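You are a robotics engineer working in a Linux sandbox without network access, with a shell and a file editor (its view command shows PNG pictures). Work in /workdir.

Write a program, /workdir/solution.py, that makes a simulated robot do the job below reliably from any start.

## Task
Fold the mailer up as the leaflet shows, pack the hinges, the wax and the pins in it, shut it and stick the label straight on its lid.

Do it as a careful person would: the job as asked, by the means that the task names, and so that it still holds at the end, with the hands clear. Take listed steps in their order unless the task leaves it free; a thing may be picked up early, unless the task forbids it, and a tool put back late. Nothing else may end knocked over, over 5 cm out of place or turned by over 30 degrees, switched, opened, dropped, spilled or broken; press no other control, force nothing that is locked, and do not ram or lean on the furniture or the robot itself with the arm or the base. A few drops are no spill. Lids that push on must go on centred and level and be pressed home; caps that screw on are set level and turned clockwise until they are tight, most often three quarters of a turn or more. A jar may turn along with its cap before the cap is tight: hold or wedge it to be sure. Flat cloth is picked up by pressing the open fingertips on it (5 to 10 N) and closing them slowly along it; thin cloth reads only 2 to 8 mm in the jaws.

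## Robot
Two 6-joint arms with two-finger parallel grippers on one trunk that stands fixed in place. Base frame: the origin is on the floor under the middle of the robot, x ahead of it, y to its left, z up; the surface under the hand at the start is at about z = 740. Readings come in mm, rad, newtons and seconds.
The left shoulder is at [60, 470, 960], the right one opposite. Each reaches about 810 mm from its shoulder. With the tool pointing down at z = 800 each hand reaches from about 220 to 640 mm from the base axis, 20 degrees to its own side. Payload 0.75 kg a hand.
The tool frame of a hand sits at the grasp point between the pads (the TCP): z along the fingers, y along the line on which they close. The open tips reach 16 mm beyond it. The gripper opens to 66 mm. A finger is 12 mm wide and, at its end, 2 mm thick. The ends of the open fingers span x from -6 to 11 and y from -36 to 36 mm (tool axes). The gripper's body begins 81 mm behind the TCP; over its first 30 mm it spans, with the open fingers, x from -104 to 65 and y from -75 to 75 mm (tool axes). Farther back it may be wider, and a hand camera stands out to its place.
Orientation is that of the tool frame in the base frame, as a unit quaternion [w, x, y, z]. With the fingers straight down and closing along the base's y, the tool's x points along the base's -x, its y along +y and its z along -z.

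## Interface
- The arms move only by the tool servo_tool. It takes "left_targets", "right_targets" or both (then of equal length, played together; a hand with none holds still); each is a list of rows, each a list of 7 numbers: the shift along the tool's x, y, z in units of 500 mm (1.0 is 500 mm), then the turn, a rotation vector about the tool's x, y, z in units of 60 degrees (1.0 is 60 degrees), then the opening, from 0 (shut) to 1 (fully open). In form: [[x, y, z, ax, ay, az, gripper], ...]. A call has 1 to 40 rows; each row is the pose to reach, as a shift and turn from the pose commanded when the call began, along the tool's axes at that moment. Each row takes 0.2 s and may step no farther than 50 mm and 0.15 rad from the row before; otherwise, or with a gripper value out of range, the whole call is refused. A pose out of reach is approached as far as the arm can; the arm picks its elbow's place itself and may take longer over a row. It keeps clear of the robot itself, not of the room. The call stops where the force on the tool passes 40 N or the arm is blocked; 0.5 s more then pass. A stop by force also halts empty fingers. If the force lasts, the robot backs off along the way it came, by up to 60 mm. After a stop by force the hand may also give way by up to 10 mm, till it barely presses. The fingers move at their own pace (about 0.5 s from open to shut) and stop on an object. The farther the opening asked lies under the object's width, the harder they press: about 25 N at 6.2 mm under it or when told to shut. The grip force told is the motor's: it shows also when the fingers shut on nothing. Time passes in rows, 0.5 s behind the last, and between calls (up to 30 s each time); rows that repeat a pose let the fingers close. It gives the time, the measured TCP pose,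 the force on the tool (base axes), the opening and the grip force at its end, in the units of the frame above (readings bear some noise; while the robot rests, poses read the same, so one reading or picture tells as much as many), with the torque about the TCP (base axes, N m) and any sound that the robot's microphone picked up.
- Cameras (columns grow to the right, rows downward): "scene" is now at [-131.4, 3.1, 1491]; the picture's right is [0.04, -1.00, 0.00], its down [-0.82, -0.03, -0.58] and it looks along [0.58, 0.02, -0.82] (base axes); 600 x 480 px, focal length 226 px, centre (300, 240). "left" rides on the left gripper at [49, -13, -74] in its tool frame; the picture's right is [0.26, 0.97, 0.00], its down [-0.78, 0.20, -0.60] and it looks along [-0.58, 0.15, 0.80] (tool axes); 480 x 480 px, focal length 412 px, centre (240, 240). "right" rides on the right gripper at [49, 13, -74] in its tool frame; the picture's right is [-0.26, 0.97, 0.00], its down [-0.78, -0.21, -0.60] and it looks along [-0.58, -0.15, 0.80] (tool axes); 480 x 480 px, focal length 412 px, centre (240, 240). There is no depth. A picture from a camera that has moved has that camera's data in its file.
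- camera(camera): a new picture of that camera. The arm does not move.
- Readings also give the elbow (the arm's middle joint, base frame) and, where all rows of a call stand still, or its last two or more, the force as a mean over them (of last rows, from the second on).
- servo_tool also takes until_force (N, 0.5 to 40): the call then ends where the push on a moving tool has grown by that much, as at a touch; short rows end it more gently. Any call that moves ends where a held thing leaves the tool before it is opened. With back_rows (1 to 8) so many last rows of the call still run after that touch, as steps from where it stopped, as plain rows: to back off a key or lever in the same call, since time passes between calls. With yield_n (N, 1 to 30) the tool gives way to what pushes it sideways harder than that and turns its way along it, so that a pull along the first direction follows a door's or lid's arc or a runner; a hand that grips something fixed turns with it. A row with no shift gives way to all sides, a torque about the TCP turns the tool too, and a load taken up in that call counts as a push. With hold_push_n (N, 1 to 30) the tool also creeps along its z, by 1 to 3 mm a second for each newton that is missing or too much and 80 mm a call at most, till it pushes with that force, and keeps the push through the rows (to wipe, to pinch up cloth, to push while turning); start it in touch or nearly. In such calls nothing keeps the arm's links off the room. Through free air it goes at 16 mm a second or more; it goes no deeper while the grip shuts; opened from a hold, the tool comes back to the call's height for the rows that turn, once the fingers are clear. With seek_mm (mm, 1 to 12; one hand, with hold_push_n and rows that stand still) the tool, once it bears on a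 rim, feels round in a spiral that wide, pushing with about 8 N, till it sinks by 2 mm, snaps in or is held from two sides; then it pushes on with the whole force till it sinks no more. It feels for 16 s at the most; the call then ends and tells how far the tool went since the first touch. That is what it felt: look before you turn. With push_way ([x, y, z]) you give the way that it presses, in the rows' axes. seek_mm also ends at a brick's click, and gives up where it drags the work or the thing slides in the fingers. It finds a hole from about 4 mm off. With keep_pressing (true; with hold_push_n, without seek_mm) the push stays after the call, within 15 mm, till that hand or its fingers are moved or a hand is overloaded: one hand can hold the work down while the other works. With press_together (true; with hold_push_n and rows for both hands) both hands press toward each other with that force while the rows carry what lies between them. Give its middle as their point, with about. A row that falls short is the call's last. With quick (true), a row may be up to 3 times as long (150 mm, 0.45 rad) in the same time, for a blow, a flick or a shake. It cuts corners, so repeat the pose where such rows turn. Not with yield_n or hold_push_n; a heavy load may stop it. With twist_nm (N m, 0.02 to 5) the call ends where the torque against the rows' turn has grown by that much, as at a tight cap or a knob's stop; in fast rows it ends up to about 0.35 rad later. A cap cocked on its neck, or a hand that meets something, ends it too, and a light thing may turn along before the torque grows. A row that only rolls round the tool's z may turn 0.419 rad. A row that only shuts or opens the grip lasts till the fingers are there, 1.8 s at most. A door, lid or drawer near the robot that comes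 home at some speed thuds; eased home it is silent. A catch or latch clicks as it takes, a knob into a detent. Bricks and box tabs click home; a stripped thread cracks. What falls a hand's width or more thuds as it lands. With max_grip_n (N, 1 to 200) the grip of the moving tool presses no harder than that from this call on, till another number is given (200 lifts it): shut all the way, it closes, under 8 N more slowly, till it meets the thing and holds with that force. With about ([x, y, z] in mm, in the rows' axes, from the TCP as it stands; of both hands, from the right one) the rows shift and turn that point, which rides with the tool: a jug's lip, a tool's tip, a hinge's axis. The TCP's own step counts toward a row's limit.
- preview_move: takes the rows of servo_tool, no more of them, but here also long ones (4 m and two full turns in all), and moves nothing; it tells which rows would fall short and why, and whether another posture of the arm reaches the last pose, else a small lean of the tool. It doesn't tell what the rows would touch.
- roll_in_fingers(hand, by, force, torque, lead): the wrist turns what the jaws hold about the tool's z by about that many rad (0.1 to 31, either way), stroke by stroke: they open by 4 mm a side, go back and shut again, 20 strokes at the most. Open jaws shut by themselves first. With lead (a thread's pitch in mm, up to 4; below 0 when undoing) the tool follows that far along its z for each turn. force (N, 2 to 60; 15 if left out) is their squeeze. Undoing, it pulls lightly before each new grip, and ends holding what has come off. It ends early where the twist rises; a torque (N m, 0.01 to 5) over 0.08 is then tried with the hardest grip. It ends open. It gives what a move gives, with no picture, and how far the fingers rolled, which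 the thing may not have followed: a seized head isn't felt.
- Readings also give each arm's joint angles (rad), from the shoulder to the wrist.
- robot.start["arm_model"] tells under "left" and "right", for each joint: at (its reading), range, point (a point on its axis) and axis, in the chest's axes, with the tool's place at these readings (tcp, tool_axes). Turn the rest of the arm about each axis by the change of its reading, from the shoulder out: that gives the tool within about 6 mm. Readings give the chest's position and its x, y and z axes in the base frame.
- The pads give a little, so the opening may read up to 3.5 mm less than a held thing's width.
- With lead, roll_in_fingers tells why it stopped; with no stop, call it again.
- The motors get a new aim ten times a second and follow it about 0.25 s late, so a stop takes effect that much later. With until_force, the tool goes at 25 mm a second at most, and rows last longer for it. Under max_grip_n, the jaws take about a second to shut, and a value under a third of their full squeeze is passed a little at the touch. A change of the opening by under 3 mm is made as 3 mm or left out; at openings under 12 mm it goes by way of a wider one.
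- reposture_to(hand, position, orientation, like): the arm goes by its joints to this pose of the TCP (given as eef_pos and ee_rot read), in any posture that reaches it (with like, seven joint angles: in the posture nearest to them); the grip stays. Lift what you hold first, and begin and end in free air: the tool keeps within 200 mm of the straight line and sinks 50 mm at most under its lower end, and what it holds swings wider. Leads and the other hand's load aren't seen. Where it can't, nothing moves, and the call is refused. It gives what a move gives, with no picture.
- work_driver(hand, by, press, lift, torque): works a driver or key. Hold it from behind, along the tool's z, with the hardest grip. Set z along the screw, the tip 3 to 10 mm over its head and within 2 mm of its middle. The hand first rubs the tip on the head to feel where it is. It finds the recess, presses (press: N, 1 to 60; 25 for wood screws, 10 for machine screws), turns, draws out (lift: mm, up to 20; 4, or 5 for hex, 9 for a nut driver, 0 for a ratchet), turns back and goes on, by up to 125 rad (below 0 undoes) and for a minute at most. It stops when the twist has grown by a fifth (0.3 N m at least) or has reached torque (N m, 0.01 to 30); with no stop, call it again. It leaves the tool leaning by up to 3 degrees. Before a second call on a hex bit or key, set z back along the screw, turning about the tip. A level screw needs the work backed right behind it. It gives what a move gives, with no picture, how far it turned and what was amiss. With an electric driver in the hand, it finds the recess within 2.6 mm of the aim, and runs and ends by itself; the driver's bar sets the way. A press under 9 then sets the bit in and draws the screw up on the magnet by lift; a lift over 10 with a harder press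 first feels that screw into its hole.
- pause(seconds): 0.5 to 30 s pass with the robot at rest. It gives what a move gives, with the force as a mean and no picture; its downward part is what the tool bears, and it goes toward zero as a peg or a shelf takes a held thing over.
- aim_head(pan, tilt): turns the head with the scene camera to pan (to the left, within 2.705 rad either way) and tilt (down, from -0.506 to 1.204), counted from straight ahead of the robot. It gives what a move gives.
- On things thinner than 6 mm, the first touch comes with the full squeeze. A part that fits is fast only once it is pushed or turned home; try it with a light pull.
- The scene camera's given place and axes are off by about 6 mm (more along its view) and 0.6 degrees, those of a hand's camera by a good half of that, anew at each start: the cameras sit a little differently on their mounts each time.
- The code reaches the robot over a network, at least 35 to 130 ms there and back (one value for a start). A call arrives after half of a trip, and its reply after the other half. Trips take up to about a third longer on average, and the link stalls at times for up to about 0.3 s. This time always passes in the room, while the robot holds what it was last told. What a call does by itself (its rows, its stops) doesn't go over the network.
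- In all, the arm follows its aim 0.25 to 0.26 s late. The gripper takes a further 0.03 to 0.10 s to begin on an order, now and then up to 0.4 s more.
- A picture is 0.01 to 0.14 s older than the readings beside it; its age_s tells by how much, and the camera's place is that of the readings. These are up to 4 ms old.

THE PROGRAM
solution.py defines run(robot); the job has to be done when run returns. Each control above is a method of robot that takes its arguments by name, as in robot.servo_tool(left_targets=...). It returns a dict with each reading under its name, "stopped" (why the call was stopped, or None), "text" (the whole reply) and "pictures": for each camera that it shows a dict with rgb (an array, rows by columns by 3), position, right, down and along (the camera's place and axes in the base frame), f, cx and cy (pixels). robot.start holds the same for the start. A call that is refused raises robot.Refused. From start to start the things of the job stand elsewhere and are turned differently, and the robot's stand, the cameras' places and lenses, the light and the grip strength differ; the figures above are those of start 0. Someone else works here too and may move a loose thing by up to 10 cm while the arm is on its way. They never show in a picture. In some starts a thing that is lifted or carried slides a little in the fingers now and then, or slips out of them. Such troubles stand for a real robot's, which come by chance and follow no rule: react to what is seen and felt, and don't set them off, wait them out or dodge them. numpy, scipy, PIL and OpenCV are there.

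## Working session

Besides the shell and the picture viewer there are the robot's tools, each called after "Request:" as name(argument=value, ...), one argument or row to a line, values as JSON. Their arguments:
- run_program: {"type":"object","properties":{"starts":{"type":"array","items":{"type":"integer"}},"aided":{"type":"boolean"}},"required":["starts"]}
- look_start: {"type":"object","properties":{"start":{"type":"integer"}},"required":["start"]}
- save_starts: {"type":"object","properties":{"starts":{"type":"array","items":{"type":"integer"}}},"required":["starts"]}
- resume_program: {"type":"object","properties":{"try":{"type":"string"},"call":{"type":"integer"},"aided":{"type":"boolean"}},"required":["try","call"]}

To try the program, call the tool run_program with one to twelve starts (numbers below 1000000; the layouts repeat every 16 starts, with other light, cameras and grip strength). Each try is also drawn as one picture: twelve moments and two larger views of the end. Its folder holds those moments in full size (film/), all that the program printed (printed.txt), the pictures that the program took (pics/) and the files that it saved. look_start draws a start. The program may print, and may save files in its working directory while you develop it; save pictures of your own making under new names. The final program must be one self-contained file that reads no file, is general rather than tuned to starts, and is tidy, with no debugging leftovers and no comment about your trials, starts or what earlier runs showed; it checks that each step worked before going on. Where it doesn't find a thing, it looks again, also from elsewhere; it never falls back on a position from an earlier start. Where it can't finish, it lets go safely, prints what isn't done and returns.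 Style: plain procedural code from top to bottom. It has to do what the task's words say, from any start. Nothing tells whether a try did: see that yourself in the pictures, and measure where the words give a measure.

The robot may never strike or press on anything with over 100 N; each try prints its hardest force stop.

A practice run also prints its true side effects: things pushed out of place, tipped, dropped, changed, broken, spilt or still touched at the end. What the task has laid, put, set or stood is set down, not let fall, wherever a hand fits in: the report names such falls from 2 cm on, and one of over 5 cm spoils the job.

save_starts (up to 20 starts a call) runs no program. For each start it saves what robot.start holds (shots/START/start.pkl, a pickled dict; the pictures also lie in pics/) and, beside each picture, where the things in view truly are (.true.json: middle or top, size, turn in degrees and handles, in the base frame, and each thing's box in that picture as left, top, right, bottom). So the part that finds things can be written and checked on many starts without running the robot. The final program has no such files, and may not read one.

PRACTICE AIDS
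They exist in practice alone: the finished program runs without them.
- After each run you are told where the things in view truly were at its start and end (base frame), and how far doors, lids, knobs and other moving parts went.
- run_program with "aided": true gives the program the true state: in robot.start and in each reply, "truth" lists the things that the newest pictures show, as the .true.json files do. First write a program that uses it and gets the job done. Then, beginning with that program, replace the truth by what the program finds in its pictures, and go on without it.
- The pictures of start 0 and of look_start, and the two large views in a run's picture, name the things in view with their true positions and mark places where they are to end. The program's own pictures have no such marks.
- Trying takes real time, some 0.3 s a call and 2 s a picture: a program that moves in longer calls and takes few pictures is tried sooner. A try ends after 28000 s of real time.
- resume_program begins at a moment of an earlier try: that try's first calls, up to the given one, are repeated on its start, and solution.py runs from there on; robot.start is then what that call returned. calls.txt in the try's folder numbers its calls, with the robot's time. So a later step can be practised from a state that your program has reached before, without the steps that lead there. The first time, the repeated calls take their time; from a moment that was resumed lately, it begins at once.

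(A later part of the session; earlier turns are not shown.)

```bash
cd /workdir; cat dev/p6_jobs.py dev/p7_look.py
```

```text
AZIMUTH = {'front': -90, 'tuck': 90, '-': 180, '+': 0}
ROLLS = (90, -90)


def pad(R, toward, width=66.0):
    """The tip of the finger that lies toward a direction."""
    return np.array([2.0, np.sign(R[:, 1] @ toward) * width / 2, 16.0])


def polar(radius, degrees, across=0.0):
    z = (radius + 1j * across) * np.exp(1j * np.radians(degrees))
    return np.array([z.real, z.imag])


def by_crease(panel, along):
    """A function that gives the point so far out and up from a crease that lies flat, in the mailer's frame."""
    _, point, way, _ = PANELS[panel]
    start = np.array([point[0] + along * abs(way[1]), point[1] + along * abs(way[0]), 0.0])
    return lambda out, up: start + out * np.array([*way, 0.0]) + up * UP


def pinch_ways(panel):
    """One fingertip on the card inside the crease, the other beyond the flap's edge; then the hand tips over."""
    azimuth, ways = AZIMUTH.get(panel, AZIMUTH.get(panel[-1])), []
    for along in {'front': (-70, -30, 30, 70), 'tuck': (-45, 0, 45)}.get(panel, (-5,)):
        foot = by_crease(panel, along)(PANELS[panel][3] - 62.5, 1.5)
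        for roll in ROLLS:
            poses = [lean(azimuth, elevation, roll) for elevation in (87, 107, 125)]
            ways.append([at(foot, R, pad(poses[0], -rot_z(np.radians(azimuth))[:, 0]), push=-20 * UP) for R in poses])
    return ways


def scoop(point, edge):
    """The fingertips come down beside a lifted edge and slip under it."""
    return [(point(out, up), np.zeros(3)) for out, up in ((edge + 14, 10), (edge + 4, 2.5), (edge - 8, 2.5))]


def behind(point, lengths, angles, force):
    """The place at the back of the last of a chain of panels, and a push square to that panel."""
    place = sum(polar(length, angle) for length, angle in zip(lengths, angles)) + polar(0, angles[-1], -3.5)
    return point(*place), point(*polar(0, angles[-1], force)) - point(0, 0)


def front_ways(u):
    point = by_crease('front', u)
    path = scoop(point, polar(55, S['box']['front'])[0]) + [behind(point, [r], [a], 5) for r, a in ((45, 25), (43, 45), (43, 70), (43, 95), (43, 120), (44, 137), (45, 148))]
    return [[at(p, lean(azimuth, 48, roll), grip=0, push=push) for p, push in path] for roll in ROLLS for azimuth in (-90, -110, -70)]


def back_ways():
    """One stroke raises wall and lid by the tuck flap; a second one goes in under the lid and folds the wall itself."""
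    point = by_crease('back', 0)
    first = scoop(point, 159.5 + polar(48.5, S['box']['tuck'])[0])
    first += [behind(point, (55, 104.5, reach), angles, 1) for reach, *angles in ((36, 5, 9, 34), (33, 13, 22, 51), (30, 29, 43, 76), (29, 49, 65, 98), (29, 69, 88, 122), (29, 88, 108, 142))]
    second = [(point(*place), np.zeros(3)) for place in (polar(188, 85), polar(192, 55), (160, 70), (125, 26), (60, 26))]
    second += [behind(point, [r], [a], force) for r, a, force in ((40, 60, 2), (44, 90, 5), (46, 110, 5), (46, 128, 6), (47, 140, 8), (47, 150, 9))]
    return [[at(p, lean(azimuth, e, roll), grip=0, push=push) for path, e in ((first, 47), (second, 38)) for p, push in path] for roll in ROLLS for azimuth in (90, 70, 110)]


def hold_ways(spots, width=0.0):
    """Fingertips on the card at (u, v), with the hand at an azimuth and elevation, in one of some rolls."""
    ways = []
    for u, v, azimuth, elevation, rolls in spots:
        for roll in rolls:
            R = lean(azimuth, elevation, roll)
            lowest = np.array([8.0 if R[2, 0] < -0.05 else -4.0 if R[2, 0] > 0.05 else 2.0, -2 * np.sign(np.round(R[2, 1], 1)), 16.0])
            ways.append([at([u, v, 1.5], R, lowest, width / 66)])
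    return ways


def back_job():
    low, high = (hold_ways([(0, -38, azimuth, elevation, ROLLS) for azimuth in (-90, -75, -105)]) for elevation in (52, 72))
    return [back_ways(), [a + b for a, b in zip(low, high)]]


def front_job():
    return [front_ways(45), hold_ways([(-62, 21, 195, 65, [-90]), (-62, 16, 180, 74, [-90])])]


def ear_ways(ear):
    """The shut fingertips come in from the side behind an ear, and sweep it round over the floor."""
    sign, fore, now = 1 if ear[-1] == '+' else -1, 1 if ear.startswith('back') else -1, S['box'][ear]
    path = [(85, now - 12, 0), (39, now - 28, 0)] + [(37 - angle / 50, angle, 1.7) for angle in np.linspace(now + 5, 152, 7)]
    ways = []
    for roll in (90 * sign, 180, -90 * sign)[:3 if fore > 0 else 2]:
        ways.append([])
        for radius, angle, force in path:
            (out, inward), push = polar(radius, angle, -5), polar(0, angle, force)
            swing = np.interp(angle, (0, 152), (-10, 18))
            ways[-1].append(at([sign * (95 + out), fore * (54 - inward), 20], lean(90 - sign * (90 + fore * swing), 43, roll), grip=0, push=[sign * push[0], -fore * push[1], 0]))
    return ways


def side_holds(end):
    sign = 1 if end == '+' else -1
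    return hold_ways([(-sign * 40, v, 90 + sign * (90 + swing), 77, (0, -90 * sign)) for v, swing in ((-10, 0), (-5, 25))])


def ear_job(ear):
    return [ear_ways(ear), side_holds(ear[-1])]


def square_ways():
    """The open fingertips on the top edges of the two ears of one end."""
    return [[at([95 * sign, 0, 50], lean(azimuth, elevation, roll), grip=1)] for sign in (-1, 1) for azimuth, elevation in ((0, 90), (0, 76), (180, 76)) for roll in (0, 180)]


def roll_ways(end):
    """The shut fingertips lift the side and roll it over the ears, till the finger's sloping face lies across its ridge."""
    point, top, inner = by_crease('outer' + end, 24), S['box']['top' + end], S['box']['inner' + end]
    # Angles of outer wall, top and inner wall; the fingertip's reach up the inner wall and its push; the hand's elevation.
    stages = [(5, top + 5, inner + 10, 42, 1, 48), (14, top + 12, inner + 19, 38, 1, 48), (32, top + 12, inner + 20, 31, 1, 46), (56, top + 8, inner + 14, 24, 1, 42),
              (75, 8, 28, 18, 1.5, 38), (88, 12, 34, 15, 2, 35), (90, 25, 45, 15, 4, 32), (90, 42, 52, 15, 6, 30)]
    path = [(*place, 48) for place in scoop(point, 62 + polar(52, top + inner)[0])]
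    path += [(*behind(point, (55, 7, stage[3]), np.cumsum(stage[:3]), stage[4]), stage[5]) for stage in stages]
    path.append((point(-20, 58), point(-4, -13) - point(0, 0), 30))
    return [[at(p, lean(AZIMUTH[end], elevation, roll), grip=0, push=push) for p, push, elevation in path] for roll in ROLLS]


def squeeze_ways(end):
    """The helping hand first holds the floor. Then its lower finger pushes the inner wall down, and the upper one hooks over the ridge."""
    sign, point = 1 if end == '+' else -1, by_crease('outer' + end, -24)
    # The lower fingertip's place, the opening, and the push outward and upward.
    stages = [((-75, 72), 0, (0, 0)), ((-85, 60), 66, (0, 0)), ((-48, 58), 66, (0, 0)), ((-46, 40), 66, (0, -0.5)), ((-37, 27), 66, (1.5, -1.5)),
              ((-28, 22), 42, (1, -3)), ((-8.5, 21), 28, (0, -5))]
    R = lean(90 + sign * 90, 54, -90 * sign)
    path = [at(point(*place), R, pad(R, -UP, width), width / 66, point(*push) - point(0, 0)) for place, width, push in stages]
    return [hold_ways([(-sign * 32, -14, 90 + sign * 90, 74, [-90 * sign])])[0] + path]


def roll_job(end):
    return [roll_ways(end), squeeze_ways(end)]


def on_card(panel, u, v, w=0.0, **angles):
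    """A point of a panel in the mailer's frame, and the panel's axes, with some panels at other angles than now."""
    M, p = placed(panel, dict(at_origin(S['box']), **angles))
    return p + M @ [u, v, w] - UP * (TABLE + 1.5), M


def wing_ways(end, angle=95):
    """The jaws take a wing by its upper corner and turn it about its crease."""
    sign, wing, box, ways = 1 if end == '+' else -1, 'wing' + end, S['box'], []
    for first_pitch, last_pitch in ((0, 17), (0, 35), (25, 17), (30, 35)):
        for finger in (1, -1):
            ways.append([])
            for t in np.linspace(0, 1, 7):
                p, M = on_card(wing, sign * 120, 178, lid=box['lid'] + t * (-38 - box['lid']), **{wing: box[wing] + t * (angle - box[wing])})
                pitch = np.radians(first_pitch + t * (last_pitch - first_pitch))
                z = -M @ [sign * np.sin(pitch), np.cos(pitch), 0]
                ways[-1].append(at(p, frame(z, np.cross(finger * M[:, 2], z)), grip=0))
    return ways


def wing_job(end):
    return [wing_ways(end), hold_ways([(0, 6, -90, 68, [0]), (0, 8, -75, 72, [0]), (0, 8, -105, 72, [0])], 66)]


def tuck_job():
    """The jaws take the tuck flap by its edge and turn it about its crease; then they carry the lid forward."""
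    box, ways = S['box'], []
    stages = np.vstack([np.linspace((box['lid'], box['tuck']), (-38, 108), 7), np.linspace((-25, 95), (22, 52), 5)])
    for u, pitch in ((0, 0), (-25, -30), (25, 30)):
        for finger in (1, -1):
            ways.append([])
            for lid, tuck in stages:
                p, M = on_card('tuck', u, 242, lid=lid, tuck=tuck)
                z = -M @ [np.sin(np.radians(pitch)), np.cos(np.radians(pitch)), 0]
                ways[-1].append(at(p, frame(z, np.cross(finger * M[:, 2], z)), grip=0, push=-2 * UP))
    return [ways]


def shut_job(lid=10, tuck=58):
    """The shut fingertips push the tuck flap under the lid and draw it down behind the front wall. The other hand backs the mailer up."""
    path = [(on_card('tuck', 0, 240, w, lid=lid, tuck=tuck)[0], np.zeros(3), np.clip(70 - lid, 36, 62)) for w in (-22, -5)]
    # Angles of lid and flap, the drag along the flap, and the hand's elevation.
    for a, b, drag, elevation in ((20, 70, 0, 52), (35, 78, 0, 42), (48, 90, 0, 36), (55, 113, 2, 36), (62, 113, 2.5, 36), (67, 111, 3, 36), (71, 109, 3, 36)):
        p, M = on_card('tuck', 0, 240, -2.5, lid=max(a, min(lid, 52)), tuck=max(b, tuck))
        path.append((p, M @ [0, drag, max(b - min(tuck, 65) + 4, 0) / 5.5], min(elevation, path[0][2])))
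    return [[[at(p, lean(azimuth, elevation, roll), grip=0, push=push) for p, push, elevation in path] for azimuth in (-90, -65, -115) for roll in (0, 90, -90)],
            [[at([0, 56.5, 37], lean(azimuth, elevation, roll), grip=0)] for azimuth in (90, 65, 115) for elevation, roll in ((55, 0), (44, 90), (44, -90))]]


def lid_press_ways():
    path = [(on_card('lid', 0, 198, w, lid=lid)[0], -force * UP) for lid, w, force in ((66, -25, 0), (70, -2, 1), (80, -2, 4), (90, -2, 8))]
    return [[at(p, lean(azimuth, elevation, roll), grip=0, push=push) for p, push in path] for azimuth in (-90, -45, -135) for elevation in (75, 55) for roll in (0, 90, -90)]


def turning_holds(sense):
    """One fingertip pins the card; the other stands on the table behind an edge and pushes it round."""
    box, ways = S['box'], []
    holds = [((125, -39), (190, -59))] + [((-128, -18), (-152, -79))] * (abs(box['front']) < 45)
    holds += [((-125, 39), (-190, 59)), ((68, 168), (92, 230)), ((-57, 181), (-119, 206))] * (box['back'] < 20)
    for pin, pusher in holds:
        pin, pusher = np.array([pin[0] * sense, pin[1], 1.5]), np.array([pusher[0] * sense, pusher[1], -1.5])
        across = unit(pusher - pin)
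        for finger in (-1, 1):
            for tilt in (0, -22, 22):
                R = turn(across, tilt) @ frame(-UP + across * across[2], np.cross(finger * across, -UP))
                ways.append([at(pin, R, np.array([2 - 6 * np.sign(np.round(R[2, 0], 1)), -34.0 * finger, 16]), 1)])
    return ways


def wall_grips():
    """The jaws round the top of the standing front wall."""
    turns = [(u, turn([0, 1, 0], pitch) @ lean(0, 90, roll)) for u in (-32, 32) for pitch in (0, -25, 25) for roll in (0, 180)]
    return [[at(spot('front', u, -90, box=at_origin(S['box'])) - UP * (TABLE + 1.5), turn([1, 0, 0], 90 - S['box']['front']) @ R, grip=0)] for u, R in turns]
def viewpoints(h, targets, distances, lowest):
    """Reachable poses of a hand, clear of everything, from which its camera looks at one of the targets; with their joint angles."""
    draw, (offset, axes) = S['dice'].uniform, S['mount'][h]
    R = np.array([lean(draw(-180, 180), draw(48, 90), draw(-180, 180)) for _ in range(1500)])
    along = R @ axes[:, 2]
    p = np.array(targets)[S['dice'].integers(len(targets), size=len(R))] - along * draw(*distances, (len(R), 1)) - R @ offset
    body = p[:, None] + np.vstack([BODY, TIP]) @ R.swapaxes(1, 2)
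    clear = cKDTree(rims(S['box'])[0]).query(body)[0].min(1) > 70
    good = clear & (along[:, 2] < -np.sin(np.radians(lowest))) & (strain(h, p[:, None], R[:, None]) < 0.75) & (body[..., 2].min(1) > TABLE + 95) & (p[:, 1] * SIDE[h] > -170)
    return p[good], R[good], ik(h, p[good], R[good])


def look_from(h, p, R):
    travel(h, at(p, R, np.zeros(3), 1), height=None)
    return look(h)


def calibrate(h, count):
    """Looks at the flat blank from many postures, and learns from that where the hand and its camera really are."""
    p, R, q = viewpoints(h, [spot('floor', u, v) for u in (-60, 0, 60) for v in (-20, 50, 120)], (230, 300), 48)
    if len(p) < count:
        raise Failed('the %s hand cannot get a good look at the mailer' % h)
    weighted, chosen = q * [2, 2, 2, 1.2, 1.5, 0.6], [int(np.argmin(R[:, 2] @ S['mount'][h][1][:, 2]))]
    while len(chosen) < count:
        chosen.append(int(np.linalg.norm(weighted[:, None] - weighted[chosen], axis=-1).min(1).argmax()))
    k, known = chosen[0], sum(fit['name'] == h for place in S['places'] for fit in place['fits'])
    while chosen:
        k = min(chosen, key=lambda i: np.abs(q[i] - q[k]).max())
        chosen.remove(k)
        view = look_from(h, p[k], R[k])
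        box = S['box'] if known > 2 else dict(S['box'], **dict(zip(('x', 'y', 'yaw'), spot_mailer(view, S['box']['yaw'] + np.radians(np.arange(-12, 13, 3)))[1:])))
        fit = fit_view(view, box, (25, 15, 8, 4, 3, 3))
        print(h, 'view', fit and (fit['good'], round(fit['share'], 2)))
        if fit and fit['good'] > 60 and fit['share'] > 0.5:
            S['places'][-1]['fits'].append(fit)
            known += 1
            if known in (1, 2, 4, 7) or not chosen:
                adjust(True)
    print('cal', adjust(True), np.degrees(S['cal'][h][:6]), S['cal'][h][6:9], S['cal'][h][12:15])


def locate(h=None):
    """Finds the mailer anew: roughly in the scene camera, then closely by a hand's camera from two sides."""
    box = S['box']
    h = h or HANDS[int(box['y'] < 0)]
    park(other(h))
    p, R, q = viewpoints(h, [spot('floor', 0, -10)], (270, 380), 58)
    new_place()
    cost = np.abs(q - S['aim'][h]).max(1)
    for _ in range(4):
        k = cost.argmin()
        cost += 4 * np.exp(-(np.linalg.norm(p - p[k], axis=1) / 90) ** 2)
        view = look_from(h, p[k], R[k])
        if not S['places'][-1]['fits']:
            score, box['x'], box['y'], box['yaw'] = spot_mailer(view, box['yaw'] + np.radians(np.arange(-24, 25, 3)))
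        sync()
        fit = fit_view(view, box, (14, 8, 4, 3, 3))
        if fit and fit['good'] > 50 and fit['share'] > 0.4:
            S['places'][-1]['fits'].append(fit)
            rms = adjust(False)
            b = true_box(); print('seen', np.array([box['x'] - b['x'], box['y'] - b['y'], np.degrees(wrap(box['yaw'] - b['yaw']))]), fit['good'], round(fit['share'], 2), round(rms, 2))
            if len(S['places'][-1]['fits']) == 2:
                return
    raise Failed('the mailer cannot be seen well enough')
```

```bash
cd /workdir; cat dev/p8_fold.py dev/p9_pack.py dev/dbg.py dev/t0.py
```

```text
def with_push(point, push):
    return (*point[:3], np.asarray(push, float), point[4])


def with_grip(point, width):
    return (*point[:2], width / 66, *point[3:])


def shifted(point, shift):
    return (point[0] + shift, *point[1:])


def backed(point, distance):
    return shifted(point, -distance * point[1][:, 2])


def press_on(h, point, force=12):
    travel(h, shifted(point, 60 * UP), shifted(point, 10 * UP))
    settle(h)
    move(h, point, with_push(point, -force * UP), step=5)


def lift_off(h, height=90):
    """Takes the push off where the hand has got to, and lifts it."""
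    p, R = true_fk(h, joints(h))
    move(h, at(p + 4 * UP, R, np.zeros(3)), at(p + height * UP, R, np.zeros(3)), step=20)


def slide(path):
    """Slides the mailer along the path, as far as one hold of one hand will take it."""
    path, standing = np.vstack([here(), path[1:]]), S['box']['front'] > 60
    spins = np.sign(np.round(wrap(np.diff(path[:, 2], prepend=path[0, 2])) / 0.2))
    holds = [(0, wall_grips())] if standing else [(0, hold_ways([(u, -8, -90, 80, (0, 180)) for u in (-28, 0, 28)], 66)), (1, turning_holds(1)), (-1, turning_holds(-1))]
    best = (0,)
    for sense, ways in holds:
        count = np.argmax(np.r_[(spins != 0) & (spins != sense) & (not standing), True])
        for h in HANDS:
            for way in ways:
                points = [room(way, dict(S['box'], x=x, y=y, yaw=yaw))[0] for x, y, yaw in path[:count]]
                p, R = np.array([point[0] for point in points]), np.array([point[1] for point in points])
                strains = [strain(h, p[:n + 1], R[:n + 1]) for n in range(count)]
                n = sum(s < 0.97 for s in strains)
                best = max(best, (n, -abs(sense) - strains[n - 1], h, points[:n]), key=lambda option: option[:2])
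    if best[0] < 2:
        raise Failed('no hand can slide the mailer on')
    n, _, h, points = best
    park(other(h))
    if standing:
        travel(h, with_grip(backed(points[0], 45), 36), with_grip(points[0], 36))
        settle(h)
        jaws(h, 0, 15)
        move(h, *points[1:], step=12)
        settle(h)
        jaws(h, 36)
    else:
        press_on(h, points[0], 16)
        pulls = [b[0] - a[0] for a, b in zip(points, points[1:])]
        move(h, *[with_push(point, 8 * pull / max(np.linalg.norm(pull), 8) - 16 * UP) for point, pull in zip(points[1:], pulls)], step=9)
    brief(h, 'slid %d/%d' % (n, len(path)))
    lift_off(h)
    S['box'].update(zip(('x', 'y', 'yaw'), path[n - 1]))
    locate(h)
    return n == len(path)


def bring(jobs):
    """Sees to it that the mailer lies where the first of the jobs can be done."""
    there = True
    for _ in range(10):
        if job_strain(jobs[0], here())[0] < (0.93 if there else 0.6):
            return choose(jobs[0])
        for h in HANDS:
            park(h)
        map_things(look('scene'))
        path = route(jobs)
        print('route', len(path), path[-1] * [1, 1, 57.3])
        there = len(path) < 2 or slide(path)
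    raise Failed('the mailer could not be brought to a place for the next step')


def pinch_up(h, way):
    """Pinches a flat flap's edge against the card, and tips the hand so that the edge lifts and stays a little raised."""
    (p, R0, _, _, tip), _, (_, R1, _, _, _) = room(way)
    foot, spin, sag = p + R0 @ tip, logm(R0.T @ R1) / 38, S['sag'][h]

    def tipped(degrees, width, grip, force=20):
        return at(foot, R0 @ expm(spin * degrees), tip * [1, width / 66, 1], grip / 66, -force * UP)

    park(other(h))
    travel(h, shifted(tipped(0, 66, 66, 0), 8 * UP))
    settle(h)
    move(h, tipped(0, 66, 66, 0), tipped(0, 66, 66), step=4, max_grip_n=10)
    S['sag'][h] = sag + (joints(h) - S['aim'][h]) * [0, 0, 0, 1, 0, 0]
    for _ in range(4):
        move(h, tipped(0, 63, 53))
        if S['reply'][h + '_gripper_force'] > 7:
            break
    w = S['reply'][h + '_gripper_width'] + 1.5
    move(h, *[tipped(a, w, w - 8) for a in (1, 2, 3, 4, 6, 9, 13, 17)], tipped(23, w - 1, w - 8), tipped(38, w - 2, w - 8, 16))
    held = S['reply'][h + '_gripper_force'] > 2.5
    wait(6 if held else 0.5)
    brief(h, 'pinch')
    move(h, tipped(38, w - 2, w + 2, 6))
    S['sag'][h] = sag
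    lift_off(h, 60)
    return held


def stroke(h, points, most=0, show=0):
    """Follows the way points, and pushes harder, up to a force, till the last one is reached."""
    move(h, *points[:len(points) - show], step=9) if show < len(points) else None
    for k, p in enumerate(points[max(len(points) - show, 0):]):
        move(h, p, step=9); truth(); brief(h, k, p[4])
    p, R, _, push, tip = points[-1]
    force = np.linalg.norm(push)
    while force < most:
        short = unit(push) @ (p + R @ tip - where(h, tip))
        if short < 1:
            break
        give = np.sum((unit(push) @ jacobian(h, S['aim'][h], tip)[:3]) ** 2 / STIFFNESS) / 1000
        force = min(force + max(1.3 * short / give, most / 10), most)
        move(h, with_push(points[-1], unit(push) * force))
    truth(); brief(h, 'end %.1f N' % force, tip)


def take_up(jobs):
    """Brings the mailer to its place. The other hand holds the floor down, and the working hand goes to the beginning of its way."""
    h, way, holder = bring(jobs)
    points, holder = room(way), room(holder)
    park(h)
    press_on(other(h), holder[0])
    travel(h, shifted(points[0], 15 * UP), points[0])
    settle(h)
    return h, points, holder


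def draw_back(h, *points):
    move(h, *[with_push(point, (0, 0, 0)) for point in points], step=15)
    park(h)
    lift_off(other(h))
    truth(); print(state())


def fold_back():
    """Folds the back wall well past upright, since card springs back; the holding hand meanwhile bends the lid out of the way."""
    h, points, holder = take_up([back_job(), front_job()])
    stroke(h, points[1:9])
    wait(6)
    stroke(h, points[9:], 18)
    move(other(h), with_push(holder[1], -12 * UP), step=8)
    truth(); brief(other(h), 'tipped')
    wait(8)
    draw_back(h, points[16], points[13], points[12])


def fold_front():
    h, points, _ = take_up([front_job()])
    stroke(h, points[1:], 18)
    wait(8)
    draw_back(h, points[7], points[5])


def fold_ear(ear):
    h, points, _ = take_up([ear_job(ear), ear_job('front ear' + ear[-1])])
    stroke(h, points[1:], 6)
    wait(8)
    draw_back(h, points[6], points[5], points[3])


def square_up():
    """Draws the ears of one end together, which sets the front and back walls upright."""
    h, way = bring([[square_ways()]])
    park(other(h))
    press_on(h, room(way)[0], 10)
    jaws(h, 36, 10)
    lift_off(h)
    truth(); print('squared', state())


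def roll_side(end):
    """One hand rolls the side over and pins it by its ridge; the other squeezes the inner wall upright; then the ridge is pressed till the tabs click."""
    h, points, helper = take_up([roll_job(end)])
    g, ridge, inward, clicks = other(h), points[-1], -crease('outer' + end)[1], S['clicks']
    stroke(h, points[1:])
    lift_off(g, 15)
    move(g, *helper[1:4], max_grip_n=15)
    settle(g)
    stroke(g, helper[4:7])
    move(h, with_push(shifted(ridge, 14 * UP), (0, 0, 0)), step=5)
    move(g, with_grip(helper[7], 18), step=5, max_grip_n=30)
    truth(); brief(g, 'shut', helper[7][4])
    jaws(g, 0, 30)
    truth(); brief(g, 'shut', helper[7][4])
    jaws(g, 15, 6)
    truth(); brief(g, 'eased', helper[7][4])
    move(h, with_push(ridge, (0, 0, 0)), step=3)
    for force in range(8, 27, 2):
        move(h, with_push(ridge, inward - force * UP), step=5)
        truth(); brief(h, 'press %d' % force)
        if S['clicks'] >= clicks + 2 or S['reply'][h + '_force'][2] > 31:
            break
    jaws(g, 50)
    truth(); brief(g, 'open')
    lift_off(g, 60)
    lift_off(h, 40)
    park(g)
    park(h)
    truth(); print(state())
    return S['clicks'] > clicks


def turn_flap(h, points, count):
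    """Takes a flap of the lid in the jaws, turns it and holds it there after so many way points, and lets go at the last."""
    travel(h, with_push(with_grip(backed(points[0], 50), 48), 0 * UP), with_push(with_grip(points[0], 48), 0 * UP))
    settle(h)
    jaws(h, 0, 20)
    stroke(h, points[1:count], show=1)
    wait(3)
    stroke(h, points[count - 1:], show=len(points) - count)
    move(h, with_push(points[-1], 0 * UP))
    jaws(h, 30)
    move(h, with_push(with_grip(backed(points[-1], 55), 30), 0 * UP))
    truth(); print(state())


def fold_wing(end):
    h, way, holder = bring([wing_job(end), wing_job('+'), pack_job(), tuck_job(), shut_job()])
    park(h)
    press_on(other(h), room(holder)[0])
    turn_flap(h, room(way), 7)
    park(h)
    lift_off(other(h))


def fold_tuck():
    h, way = bring([tuck_job(), shut_job()])
    park(other(h))
    turn_flap(h, room(way), 7)
ITEMS = {'hinges': (88, 44, 26), 'wax': (85, 36, 20), 'pins': (60, 40, 24)}


def grasps(name, place):
    """Ways to take a small box by its long sides, each with a price for being awkward."""
    x, y, yaw = place
    ways = []
    for half in (0, 180):
        for pitch in (0, -15, 15, -30, 30):
            for tilt in (0, -12, 12):
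                R = rot_z(yaw + np.radians(half)) @ turn([1, 0, 0], tilt) @ turn([0, 1, 0], pitch) @ DOWN
                ways.append((at([x, y, TABLE + ITEMS[name][2] - 15 + abs(tilt) / 3], R, TIP, 1), abs(pitch) / 100 + abs(tilt) / 20))
    return ways


def easiest(h, ways):
    """Of way points with prices, the one that is cheapest once its strain is counted in."""
    strains = strain(h, np.array([[w[0], w[0] + 60 * UP] for w, _ in ways]), np.array([[w[1], w[1]] for w, _ in ways]), heights=False)
    k = np.argmin(np.where(strains < 1, np.maximum(strains, 0.3) + [price for _, price in ways], 99))
    if strains[k] >= 1:
        raise Failed('a place is out of reach')
    return ways[k][0]


def pick(h, name):
    place = find_item(name)
    grasp = easiest(h, grasps(name, place))
    travel(h, shifted(grasp, 40 * UP))
    settle(h)
    move(h, grasp, step=10)
    settle(h)
    jaws(h, 0, 12)
    brief(h, 'picked ' + name)
    return rot_z(-place[2]) @ grasp[1], grasp[0][2] + (grasp[1] @ TIP)[2]


def set_aside(h, name, free):
    R, z = pick(h, name)
    spots = np.c_[MAP_X[free], MAP_Y[free]]
    x, y = spots[np.argmax(np.minimum(spots[:, 1], 660) - 0.4 * np.abs(spots[:, 0] - 400))]
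    target = easiest(h, [(at([x, y, z], rot_z(np.radians(yaw)) @ R, TIP), abs(np.sin(np.radians(yaw)))) for yaw in range(0, 360, 15)])
    travel(h, shifted(target, 12 * UP), height=45)
    settle(h)
    move(h, target, step=5)
    jaws(h, 66)
    move(h, shifted(target, 70 * UP))
    print('put', x, y)
    return free & (np.hypot((MAP_X - x) / 125, (MAP_Y - y) / 85) > 1)


def clear_table():
    """Sets the three small boxes down at the left, so that the blank has room to turn."""
    h = 'left'
    table, _ = table_and_card(look('scene'))
    reach = np.hypot(MAP_X - 60, MAP_Y - 470)
    free = (cv2.erode(cv2.morphologyEx(table.astype(np.uint8), cv2.MORPH_CLOSE, disk(2)), disk(14)) > 0) & (reach > 270) & (reach < 520)
    for name in sorted(ITEMS, key=lambda name: -find_item(name)[1]):
        if find_item(name)[1] < 540:
            free = set_aside(h, name, free)
    park(h)


SLOTS = {'wax': 0, 'hinges': -45, 'pins': 46}


def slot_ways(name):
    """A small box in the jaws, set down across the mailer's floor."""
    return [[at([SLOTS[name], 3, ITEMS[name][2] - 9.5], lean(-90, elevation, roll), grip=0)] for elevation, roll in ((90, 0), (80, 0), (70, 0), (70, 180))]


def pack_job():
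    return [[sum(ways, []) for ways in zip(*map(slot_ways, SLOTS))], 'left']


def pack(h, name):
    x, y, yaw = find_item(name)
    options = []
    for way in slot_ways(name):
        for half in (-90, 90):
            grasp, target = at([x, y, TABLE + ITEMS[name][2] - 11], rot_z(yaw + np.radians(half)) @ way[0][1], grip=1), room(way)[0]
            options.append((max(strain(h, np.array([p, p + 80 * UP]), np.array([R, R]), heights=False) for p, R, *_ in (grasp, target)), grasp, target))
    worst, grasp, target = min(options, key=lambda option: option[0])
    travel(h, shifted(grasp, 40 * UP))
    settle(h)
    move(h, grasp, step=10)
    settle(h)
    jaws(h, 0, 12)
    brief(h, 'picked %s %.2f' % (name, worst))
    travel(h, shifted(target, 68 * UP), height=225)
    settle(h)
    move(h, shifted(target, 30 * UP), step=10)
    settle(h)
    move(h, target, step=6)
    truth(); brief(h, 'down')
    width = ITEMS[name][1] + 4
    jaws(h, width)
    move(h, with_grip(shifted(target, 70 * UP), width), step=10)
    truth(h); t = S['T'][name]; b = true_box(); print(name, rot_z(-b['yaw']) @ (np.array(t['centre']) - [b['x'], b['y'], TABLE]), t['yaw'] - np.degrees(b['yaw']), state())


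def tuck_in():
    h, way, stop = bring([shut_job(S['box']['lid'], S['box']['tuck'])])
    points, stop, back = room(way), room(stop)[0], placed('floor')[0][:, 1]
    park(h)
    travel(other(h), shifted(stop, 40 * UP + 45 * back), shifted(stop, 10 * back))
    settle(other(h))
    travel(h, backed(points[0], 25), points[0])
    settle(h)
    move(other(h), stop, step=5)
    for k, point in enumerate(points[1:]):
        together({h: [point], other(h): [with_push(stop, -max(point[3] @ back - 1, 0) * back)]}, step=6)
        truth(); brief(h, k)
    brief(other(h))
    together({h: [with_push(backed(points[-1], 30), (0, 0, 0))], other(h): [shifted(stop, 15 * back)]})
    park(other(h))
    park(h)
    truth(); print(state())


def press_lid():
    h, way = choose([lid_press_ways()])
    points = room(way)
    park(other(h))
    travel(h, points[0])
    settle(h)
    stroke(h, points[1:], 20, show=3)
    lift_off(h)
    park(h)
    truth(); print(state())
import pickle
np.set_printoptions(precision=1, suppress=True, linewidth=200)
NAMES = {'front wall': 'front', 'back wall': 'back', 'lid': 'lid', 'tuck flap': 'tuck'}
for a_, b_ in (('left ', '-'), ('right ', '+')):
    NAMES.update({a_ + k: v + b_ for k, v in {'front ear': 'front ear', 'back ear': 'back ear', 'outer wall': 'outer', 'wall top': 'top', 'inner wall': 'inner', 'lid wing': 'wing'}.items()})
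def note(reply):
    S.setdefault('T', {}).update({t['name']: t for t in reply.get('truth', [])})
    if reply.get('truth'): S['fresh'] = {t['name'] for t in reply['truth']}
def true_box():
    T = S['T']; box = {k: T['mailer ' + n]['now'] if 'mailer ' + n in T else S['box'][k] for n, k in NAMES.items()}
    m = T.get('mailer')
    if m: box.update(x=m['centre'][0], y=m['centre'][1], yaw=np.radians(m['yaw']), tilt=m['tilt'])
    return box
def sync():
    S['box'].update({k: v for k, v in true_box().items() if k in PANELS})
def truth(cam='scene'):
    S['robot'].camera(camera=cam); sync()
def state():
    b = true_box()
    return '(%.0f %.0f %.0f t%d) ' % (b['x'], b['y'], np.degrees(b['yaw']), b.get('tilt', 0)) + ' '.join('%s%s%.0f' % (k.replace('front ', 'f').replace('back ', 'b'), ':' if k in [NAMES.get(n[7:]) for n in S.get('fresh', [])] else '?', b[k]) for k in PANELS if abs(b[k]) > 2.5 and (k in S.get('only', PANELS)))
def brief(h, tag='', pt=TIP):
    p, R = aimed(h); M = rot_z(S['box']['yaw'])
    print(tag, h[0], 'e', np.round(M.T @ (where(h, pt) - p - R @ pt)).astype(int), 'F', np.round(M.T @ np.array(S['reply'][h + '_force'])).astype(int), 'g', round(S['reply'][h + '_gripper_width']), round(S['reply'][h + '_gripper_force']), state())
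class Counted:
    def __init__(self, robot, n): self.robot, self.n, self.start, self.Refused = robot, n, robot.start, robot.Refused
    def __getattr__(self, name):
        def call(**k):
            self.n += 1
            r = getattr(self.robot, name)(**k)
            note(r)
            snd = [x for x in r['text'].split('\n') if 'sound' in x or 'click' in x or 'heard' in x]
            if snd: print('SOUND', snd, r.get('sound'))
            return r
        return call
def mark(name):
    pickle.dump((S['robot'].n, {k: v for k, v in S.items() if k not in ('robot', 'reply')}), open('mark_%s.pkl' % name, 'wb')); print('MARK', name, S['robot'].n)
def restore(robot, run, name):
    import glob
    n, s = pickle.load(open(glob.glob('/workdir/runs/%03d_*/mark_%s.pkl' % (run, name))[0], 'rb'))
    S.update(s, robot=Counted(robot, n), reply=robot.start); S.setdefault('unsure', set()); S.setdefault('clicks', 0)
def find_item(name):
    t = S['T'][name]; return np.array([*t['centre'][:2], np.radians(t['yaw'])])
def run(robot):
    begin(Counted(robot, 0)); note(robot.start)
    box = S['box'] = dict({k: 0.0 for k in PANELS}, x=420., y=100., yaw=0.)
    park('right'); park('left')
    view = look('scene')
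    _, box['x'], box['y'], box['yaw'] = spot_mailer(view, np.radians(np.arange(-180, 180, 4)), 400)
    new_place(); S['places'][-1]['fits'].append(fit_view(view, box, (4, 3, 2))); adjust(False)
    map_things(view)
    for h in HANDS:
        calibrate(h, 14); park(h)
    print(here() * [1, 1, 57.3], state())
    mark('cal')
    order = ['inner-', 'inner+', 'front', 'tuck']
    for i, k in enumerate(order):
        pinch_up(*bring([[pinch_ways(x)] for x in order[i:]] + [back_job()]))
        truth(); print(k, state()); locate()
    h, way, holder = bring([back_job(), front_job()])
    mark('back')
    sweep(h, way, holder); draw_back(h); truth(); print(state())
```

```bash
cd /workdir; sh dev/mk.sh; python -c "import ast;ast.parse(open('solution.py').read())"; cat dev/mk.sh dev/hd.sh
```

```text
cd /workdir/dev; cat p[0-9]*_*.py dbg.py ${1:-t1.py} > ../solution.py
f=$(ls -d /workdir/runs/* | tail -1)/printed.txt; n=$(( $(stat -c %s $f) - 1400 )); [ $n -gt 0 ] && head -c $n $f | cut -c1-${1:-220}
```

Request:
resume_program(
  try="067_start7",
  call=619,
  aided=true,
)

```text
start 7: the program ran to its end; ended at 1783 s after 142 calls; force stops 0; side effects: none; picture: runs/073_start7/film.png
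truly, at the start (base frame, mm): mailer middle [365.0, 29.0, 741.0], turned -107.0 degrees; hinges middle [320.0, 397.0, 753.0], turned -41.0 degrees; mailer inside top [369.0, 28.0, 743.0], turned -107.0 degrees; wax middle [482.0, 465.0, 750.0], turned -83.0 degrees; pins middle [619.0, 186.0, 752.0], turned 80.0 degrees; label middle [417.0, -301.0, 815.0], turned -75.0 degrees; mailer left inner wall middle [420.0, 207.0, 741.0], turned to 0.0 degrees (shut 90.0, open 0.0); mailer left wall top middle [411.0, 179.0, 741.0], turned to 0.0 degrees (shut 90.0, open 0.0); mailer left front ear middle [324.0, 166.0, 741.0], turned to -0.0 degrees (shut 90.0, open 0.0); mailer left outer wall middle [402.0, 149.0, 741.0], turned to -0.0 degrees (shut 90.0, open 0.0); mailer right front ear middle [253.0, -61.0, 741.0], turned to -0.0 degrees (shut 90.0, open 0.0); mailer right outer wall middle [327.0, -92.0, 741.0], turned to -0.0 degrees (shut 90.0, open 0.0); mailer front wall middle [287.0, 53.0, 741.0], turned to 0.0 degrees (shut 90.0, open 0.0); mailer right wall top middle [318.0, -121.0, 741.0], turned to 0.0 degrees (shut 90.0, open 0.0); mailer left back ear middle [477.0, 118.0, 741.0], turned to 0.0 degrees (shut 90.0, open 0.0); mailer right inner wall middle [309.0, -150.0, 741.0], turned to 0.0 degrees (shut 90.0, open 0.0)
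truly, at the end (base frame, mm): mailer middle [346.0, 86.0, 741.0], turned -31.0 degrees; hinges middle [309.0, 117.0, 756.0], turned -120.0 degrees; mailer inside top [348.0, 90.0, 743.0], turned -31.0 degrees; wax middle [347.0, 94.0, 753.0], turned -120.0 degrees; pins middle [388.0, 73.0, 755.0], turned 60.0 degrees; label middle [418.0, -300.0, 815.0], turned -75.0 degrees; mailer front wall middle [319.0, 40.0, 769.0], turned to 90.2 degrees (shut 90.0, open 0.0); mailer right wall top middle [428.0, 38.0, 797.0], turned to 89.7 degrees (shut 90.0, open 0.0); mailer right lid wing middle [468.0, 99.0, 849.0], turned to 54.2 degrees (shut 90.0, open 0.0); mailer lid middle [390.0, 160.0, 839.0], turned to -35.7 degrees (shut 90.0, open 0.0); mailer left wall top middle [264.0, 135.0, 796.0], turned to 90.7 degrees (shut 90.0, open 0.0); mailer right inner wall middle [425.0, 40.0, 770.0], turned to 89.5 degrees (shut 90.0, open 0.0); mailer right outer wall middle [431.0, 36.0, 769.0], turned to 89.5 degrees (shut 90.0, open 0.0); mailer tuck flap middle [409.0, 192.0, 904.0], turned to 20.5 degrees (shut 90.0, open 0.0); mailer left lid wing middle [298.0, 200.0, 849.0], turned to 52.9 degrees (shut 90.0, open 0.0); mailer left inner wall middle [267.0, 133.0, 769.0], turned to 88.5 degrees (shut 90.0, open 0.0)
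truly, parts that move: mailer left inner wall turns from 90 (shut) to 0 (open) degrees: 0 at the start, 0 to 88.5 on the way, 88.5 at the end; mailer left wall top turns from 90 (shut) to 0 (open) degrees: 0 at the start, 0 to 90.8 on the way, 90.7 at the end; mailer left front ear turns from 90 (shut) to 0 (open) degrees: -0 at the start, -0 to 89.5 on the way, 89.5 at the end; mailer left outer wall turns from 90 (shut) to 0 (open) degrees: -0 at the start, -0 to 89.5 on the way, 89.5 at the end; mailer right front ear turns from 90 (shut) to 0 (open) degrees: -0 at the start, -0 to 89.5 on the way, 89.5 at the end; mailer right outer wall turns from 90 (shut) to 0 (open) degrees: -0 at the start, -0 to 89.5 on the way, 89.5 at the end; mailer front wall turns from 90 (shut) to 0 (open) degrees: 0 at the start, 0 to 90.3 on the way, 90.2 at the end; mailer right wall top turns from 90 (shut) to 0 (open) degrees: 0 at the start, 0 to 89.7 on the way, 89.7 at the end
0 l e [-1 -3  1] F [-3  2  1] g 2 20 (382 -18 -1 t0) lid:-35 tuck:20 wing-:93
end 0.0 N l e [-1 -3  1] F [-3  2  1] g 2 20 (382 -18 -1 t0) lid:-35 tuck:20 wing-:93
end 0.0 N l e [-1 -3  1] F [-2  2  1] g 2 20 (382 -18 -1 t0) lid:-35 tuck:20 wing-:94
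(382 -18 -1 t0) lid?-35 tuck:20 wing-:53
seen [1.  3.7 0.3] 80 0.62 0.4
seen [1.8 3.3 0.5] 188 0.88 0.65
0 l e [-2 -2 -1] F [10 -7  0] g 2 18 (380 -21 0 t0) lid:-35 tuck:20 wing-?53 wing+:95
end 0.0 N l e [-2 -2 -1] F [10 -7  0] g 2 18 (380 -21 0 t0) lid:-35 tuck:20 wing-?53 wing+:95
end 0.0 N l e [-2 -2 -1] F [ 8 -7 -3] g 2 19 (380 -20 0 t0) lid:-35 tuck:20 wing-?53 wing+:96
(380 -20 0 t0) lid?-35 tuck:20 wing-?53 wing+:54
seen [ 1.4  4.3 -0.4] 73 0.58 0.45
seen [ 1.5  4.2 -0.3] 177 0.77 0.47
route 7 [350.  90. -30.]
slid 7/7 r e [-2  0  0] F [-1  2 -2] g 36 0 (346 87 -31 t0) lid?-36 tuck?20 wing-?53 wing+?54
seen [1.3 2.8 0.5] 110 0.61 0.47
seen [1.1 2.8 0.6] 181 0.82 0.56
picked wax 0.00 l e [0 0 0] F [2 2 0] g 35 10 (346 87 -31 t0) lid:-36 tuck:20 wing-:53 wing+?54
down l e [-1  2  1] F [-1 -1  8] g 35 10 (346 87 -31 t0) lid:-36 tuck?20 wing-?53 wing+?54
wax [-1.4  6.2 13. ] -89.0 (346 87 -31 t0) lid:-36 tuck?20 wing-?53 wing+:54
picked hinges 0.00 l e [0 0 1] F [1 1 0] g 44 10 (346 87 -31 t0) lid:-36 tuck:20 wing-?53 wing+?54
down l e [-1  2  1] F [-3  2 10] g 44 10 (346 86 -31 t0) lid:-36 tuck?20 wing-:53 wing+?54
hinges [-47.7   7.5  16. ] -89.0 (346 86 -31 t0) lid:-36 tuck:20 wing-:53 wing+?54
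picked pins 0.34 l e [4 3 2] F [ 1  1 -1] g 40 10 (346 86 -31 t0) lid:-36 tuck:20 wing-:53 wing+:54
down l e [-2  1  3] F [-4  2 11] g 40 10 (346 86 -31 t0) lid:-36 tuck?20 wing-?53 wing+:54
pins [42.7 10.5 15. ] 91.0 (346 86 -31 t0) lid:-36 tuck:20 wing-?53 wing+:54
seen [1.8 3.4 1. ] 86 0.6 0.75
seen [1.5 3.  0.7] 175 0.87 0.85
MARK packed 761
```

```bash
cd /workdir; for r in 069 070 071 072; do echo == $r; cut -c1-170 runs/${r}_start7/printed.txt | grep -v '^seen' | head -70; done
```

```text
== 069
end 4.0 N l e [-2 16 -5] F [2 5 8] g 0 25 (370 5 -46 t0) lid:-59 tuck:59 wing-?71 wing+?71
(368 4 -46 t0) lid:-38 tuck?32 wing-:71 wing+:71
route 8 [395. 120. -75.]
slid 8/8 l e [1 0 1] F [0 0 0] g 36 0 (393 118 -75 t0) lid:-37 tuck?32 wing-?71 wing+?71
MARK pack 769
picked wax 0.00 l e [-1  2  2] F [0 1 0] g 35 10 (393 118 -75 t0) lid:-37 tuck?32 wing-:71 wing+?71
down l e [0 1 2] F [-1  0 10] g 36 10 (393 118 -75 t0) lid?-37 tuck?32 wing-?71 wing+?71
wax [-1.6  5.6 13. ] -90.0 (393 118 -75 t0) lid:-37 tuck?32 wing-:71 wing+?71
picked hinges 0.00 l e [-1  1  0] F [0 5 0] g 44 10 (393 118 -75 t0) lid?-37 tuck?32 wing-:71 wing+?71
down l e [ 0 -3  1] F [0 0 6] g 44 10 (393 118 -75 t0) lid:-37 tuck?32 wing-:71 wing+?71
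hinges [-45.1   1.7  16. ] -90.0 (393 118 -75 t0) lid:-37 tuck:32 wing-:71 wing+?71
picked pins 0.00 l e [1 1 0] F [1 2 0] g 40 10 (393 118 -75 t0) lid:-37 tuck:32 wing-:71 wing+?71
down l e [-1  1  1] F [-1 -2  6] g 40 10 (393 118 -75 t0) lid:-37 tuck?32 wing-?71 wing+:71
pins [44.7  4.6 15. ] 90.0 (393 118 -75 t0) lid:-37 tuck:32 wing-?71 wing+:71
MARK shut 839
1 l e [-1 -3 -1] F [-2 -4  1] g 0 24 (393 118 -75 t0) lid:-37 tuck:32 wing-:76 wing+:75
2 l e [ 13 -10   3] F [-3 -5  1] g 0 25 (393 118 -75 t0) lid:-38 tuck:32 wing-:120 wing+:93
2 r e [-31 -24  -1] F [ 3 -7  1] g 0 26 (393 118 -75 t0) lid:-38 tuck:32 wing-:120 wing+:93
3 l e [ 13 -11   5] F [ 2  6 -2] g 0 24 (393 118 -75 t0) lid:-38 tuck:32 wing-:101 wing+:88
4 l e [ 12 -10   4] F [ 3  7 -3] g 0 24 (393 118 -75 t0) lid:-38 tuck:32 wing-:89 wing+:88
5 l e [ 11 -10   4] F [ 2  6 -2] g 0 25 (393 118 -75 t0) lid:-38 tuck?32 wing-:89 wing+:88
6 l e [10 -9  5] F [ 3  5 -3] g 0 24 (393 118 -75 t0) lid?-38 tuck?32 wing-:89 wing+:88
7 l e [ 10 -10   4] F [ 1  3 -1] g 0 24 (393 118 -75 t0) lid?-38 tuck?32 wing-:89 wing+:88
8 l e [  9 -10   1] F [1 1 2] g 0 24 (393 118 -75 t0) lid?-38 tuck?32 wing-:89 wing+:88
9 l e [  8 -11   1] F [1 1 2] g 0 25 (393 118 -75 t0) lid?-38 tuck?32 wing-:89 wing+?88
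10 l e [ 7 -9  2] F [0 1 2] g 0 25 (393 118 -75 t0) lid?-38 tuck?32 wing-:89 wing+?88
10 r e [-22 -23  -3] F [0 1 2] g 0 26 (393 118 -75 t0) lid?-38 tuck?32 wing-:89 wing+?88
(393 118 -75 t0) lid?-38 tuck?32 wing-:89 wing+?88
MARK tuck 879
== 070
left
in 84 l e [ 0  1 -2] F [-2 -4  0] g 0 25 (393 118 -75 t0) lid:-37 tuck:32 wing-:93 wing+:71
out l e [ 0 -2 -1] F [-1 -3  1] g 0 24 (393 118 -75 t0) lid:-37 tuck:32 wing-:89 wing+:71
in 96 l e [1 2 0] F [-3 -5  1] g 0 25 (393 117 -75 t0) lid:-37 tuck:32 wing-:105 wing+:71
out l e [ 1 -4  0] F [-1 -5  1] g 0 25 (393 117 -75 t0) lid:-37 tuck:32 wing-:89 wing+:71
in 108 l e [2 2 0] F [-3 -5  1] g 0 25 (394 117 -76 t0) lid:-37 tuck:32 wing-:114 wing+:71
out l e [ 0 -5 -2] F [-2 -4  1] g 0 24 (394 117 -76 t0) lid:-37 tuck:32 wing-:89 wing+:71
in 120 l e [1 1 0] F [-3 -4  1] g 0 24 (396 116 -77 t0) lid:-37 tuck:32 wing-:117 wing+:71
out l e [-1 -4 -1] F [-1 -2  1] g 0 24 (396 116 -77 t0) lid:-37 tuck:32 wing-:89 wing+:71
in 135 l e [1 2 0] F [-4 -5  1] g 0 25 (399 115 -79 t0) lid:-38 tuck:32 wing-:122 wing+:71
out l e [-1 -4 -1] F [1 0 1] g 0 25 (399 115 -79 t0) lid:-38 tuck:32 wing-:89 wing+:71
== 071
{'left': [array([[9. ],
       [1. ],
       [9. ],
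       [1.1],
       [9. ],
       [2.7],
       [9. ],
       [9. ],
       [9. ],
       [3.5]])], 'right': [array([[4.5],
       [9. ],
       [5.9],
       [9. ],
       [3.1],
       [9. ],
       [6.6],
       [9. ],
       [9. ],
       [2.4]])]}
in 84 l e [ 0 -2  2] F [1 1 4] g 2 20 (394 118 -75 t0) lid:-30 tuck:83 wing-:88 wing+:88
open l e [-2 -2  0] F [1 1 3] g 66 0 (394 118 -75 t0) lid:-30 tuck:45 wing-:88 wing+:88
in 92 l e [-1 -1  0] F [0 2 5] g 2 20 (396 117 -75 t0) lid:-36 tuck:98 wing-:88 wing+:88
open l e [-3 -2 -2] F [0 1 2] g 66 0 (396 117 -75 t0) lid:-34 tuck:59 wing-:88 wing+:88
in 100 l e [-2  0  1] F [0 1 4] g 2 19 (396 117 -76 t0) lid:-39 tuck:103 wing-:88 wing+:88
open l e [-4 -1 -2] F [2 0 1] g 66 0 (396 117 -76 t0) lid:-36 tuck:60 wing-:88 wing+:88
in 110 l e [-2 -2 -1] F [1 1 1] g 0 10 (396 117 -76 t0) lid:-36 tuck:60 wing-:88 wing+:88
open l e [-2 -2 -1] F [1 1 1] g 66 0 (396 117 -76 t0) lid:-36 tuck:60 wing-:88 wing+:88
in 122 l e [ 0  0 -1] F [-5 -1  3] g 0 4 (396 117 -76 t0) lid:-36 tuck:60 wing-:88 wing+:88
open l e [ 0  0 -1] F [-4 -1  3] g 66 0 (396 117 -76 t0) lid:-36 tuck:60 wing-:88 wing+:88
== 072
route 7 [350.  90.   0.]
slid 7/7 r e [-1  1  0] F [0 2 0] g 36 0 (348 87 0 t0) lid:-36 tuck?20
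picked wax 0.07 l e [-3  0 -1] F [0 0 2] g 35 9 (348 87 0 t0) lid:-36 tuck:20
down l e [0 2 0] F [ 0 -1  6] g 35 10 (348 87 0 t0) lid?-36 tuck?20
wax [ 0.  6. 13.] -90.0 (348 87 0 t0) lid:-36 tuck?20
picked hinges 0.00 l e [2 1 3] F [-5 -3  0] g 44 9 (348 87 0 t0) lid?-36 tuck:20
down l e [ 2 -4  7] F [ 0 -1 14] g 44 10 (348 89 -1 t0) lid:-36 tuck?20
hinges [-44.1   7.2  16. ] -90.0 (348 89 -1 t0) lid:-36 tuck:20
picked pins 0.34 l e [1 1 1] F [ 4 -1  0] g 40 10 (348 89 -1 t0) lid:-36 tuck:20
down l e [-1  1  2] F [1 0 6] g 40 10 (348 89 -1 t0) lid:-36 tuck?20
pins [44.9  5.8 15. ] 91.0 (348 89 -1 t0) lid:-36 tuck:20
MARK wings 709
0 l e [-1 -3  2] F [-3  2  3] g 2 19 (366 122 12 t0) lid:-28 tuck:17 wing-:65
1 l e [ 0 -4  3] F [-4  2  5] g 3 20 (365 123 11 t0) lid:-25 tuck:16 wing-:81
end 0.0 N l e [ 0 -4  3] F [-4  2  5] g 3 20 (365 123 11 t0) lid:-25 tuck:16 wing-:81
(367 125 10 t0) lid:-30 tuck:19 wing-:45
0 l e [-3 -1  2] F [ 5 -4  0] g 2 21 (342 156 -1 t0) lid:-25 tuck:19 wing-:45 wing+:67
1 l e [-4 -2  2] F [ 5 -5  0] g 3 22 (343 158 0 t0) lid:-23 tuck:19 wing-:45 wing+:83
end 0.0 N l e [-4 -2  2] F [ 5 -5  0] g 3 22 (343 158 0 t0) lid:-23 tuck:19 wing-:45 wing+:83
(338 158 0 t0) lid:-30 tuck:19 wing-:45 wing+:47
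0 l e [-1 -1  1] F [-2  4  4] g 2 19 (338 158 1 t0) lid:-36 tuck:90 wing-:45 wing+:47
1 l e [-1 -2  1] F [-3  5  5] g 2 19 (338 158 1 t0) lid:-37 tuck:106 wing-:45 wing+:47
end 0.0 N l e [-1 -2  1] F [-3  5  5] g 2 19 (338 158 1 t0) lid:-37 tuck:106 wing-:45 wing+:47
(338 159 1 t0) lid:-33 tuck?60 wing-:45 wing+:47
MARK lower 770
0 l e [-1  3  0] F [-3  5  1] g 0 24 (343 89 2 t0) lid:-16 tuck:60 wing-:45 wing+:46
1 l e [0 3 0] F [-3  5  1] g 0 22 (343 89 2 t0) lid:-4 tuck:60 wing-:45 wing+:46
2 l e [0 1 0] F [-4  5  1] g 0 24 (343 89 2 t0) lid:6 tuck:60 wing-:45 wing+:46
3 l e [1 1 0] F [-4  4  2] g 0 24 (343 89 2 t0) lid:14 tuck:60 wing-:45 wing+:46
end 0.0 N l e [1 1 0] F [-4  4  2] g 0 24 (343 89 2 t0) lid:14 tuck:60 wing-:45 wing+:46
(344 88 2 t0) lid:3 tuck:60 wing-:45 wing+:46
MARK tuck 796
STOP stopped in row 1 (left hand): the force on the tool passed its limit at 40 N (the readings are from after the stop); the commanded pose is now the measured one []
Traceback (most recent call last):
  File "solution.py", line 1416, in run
    tuck_in()
    ~~~~~~~^^
  File "solution.py", line 1335, in tuck_in
    settle(other(h))
    ~~~~~~^^^^^^^^^^
  File "solution.py", line 254, in settle
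    play({h: [(goal, S['grip'][h], np.zeros(3), np.zeros(6))]})
    ~~~~^^^^^^^^^^^^^^^^^^^^^^^^^^^^^^^^^^^^^^^^^^^^^^^^^^^^^^^
  File "solution.py", line 220, in play
    return halted(rows, reply)
  File "solution.py", line 232, in halted
    raise Bumped(reply['stopped'])
<run_path>.Bumped: stopped in row 1 (left hand): the force on the tool passed its limit at 40 N (the readings are from after the stop); the commanded pose is now the meas
```

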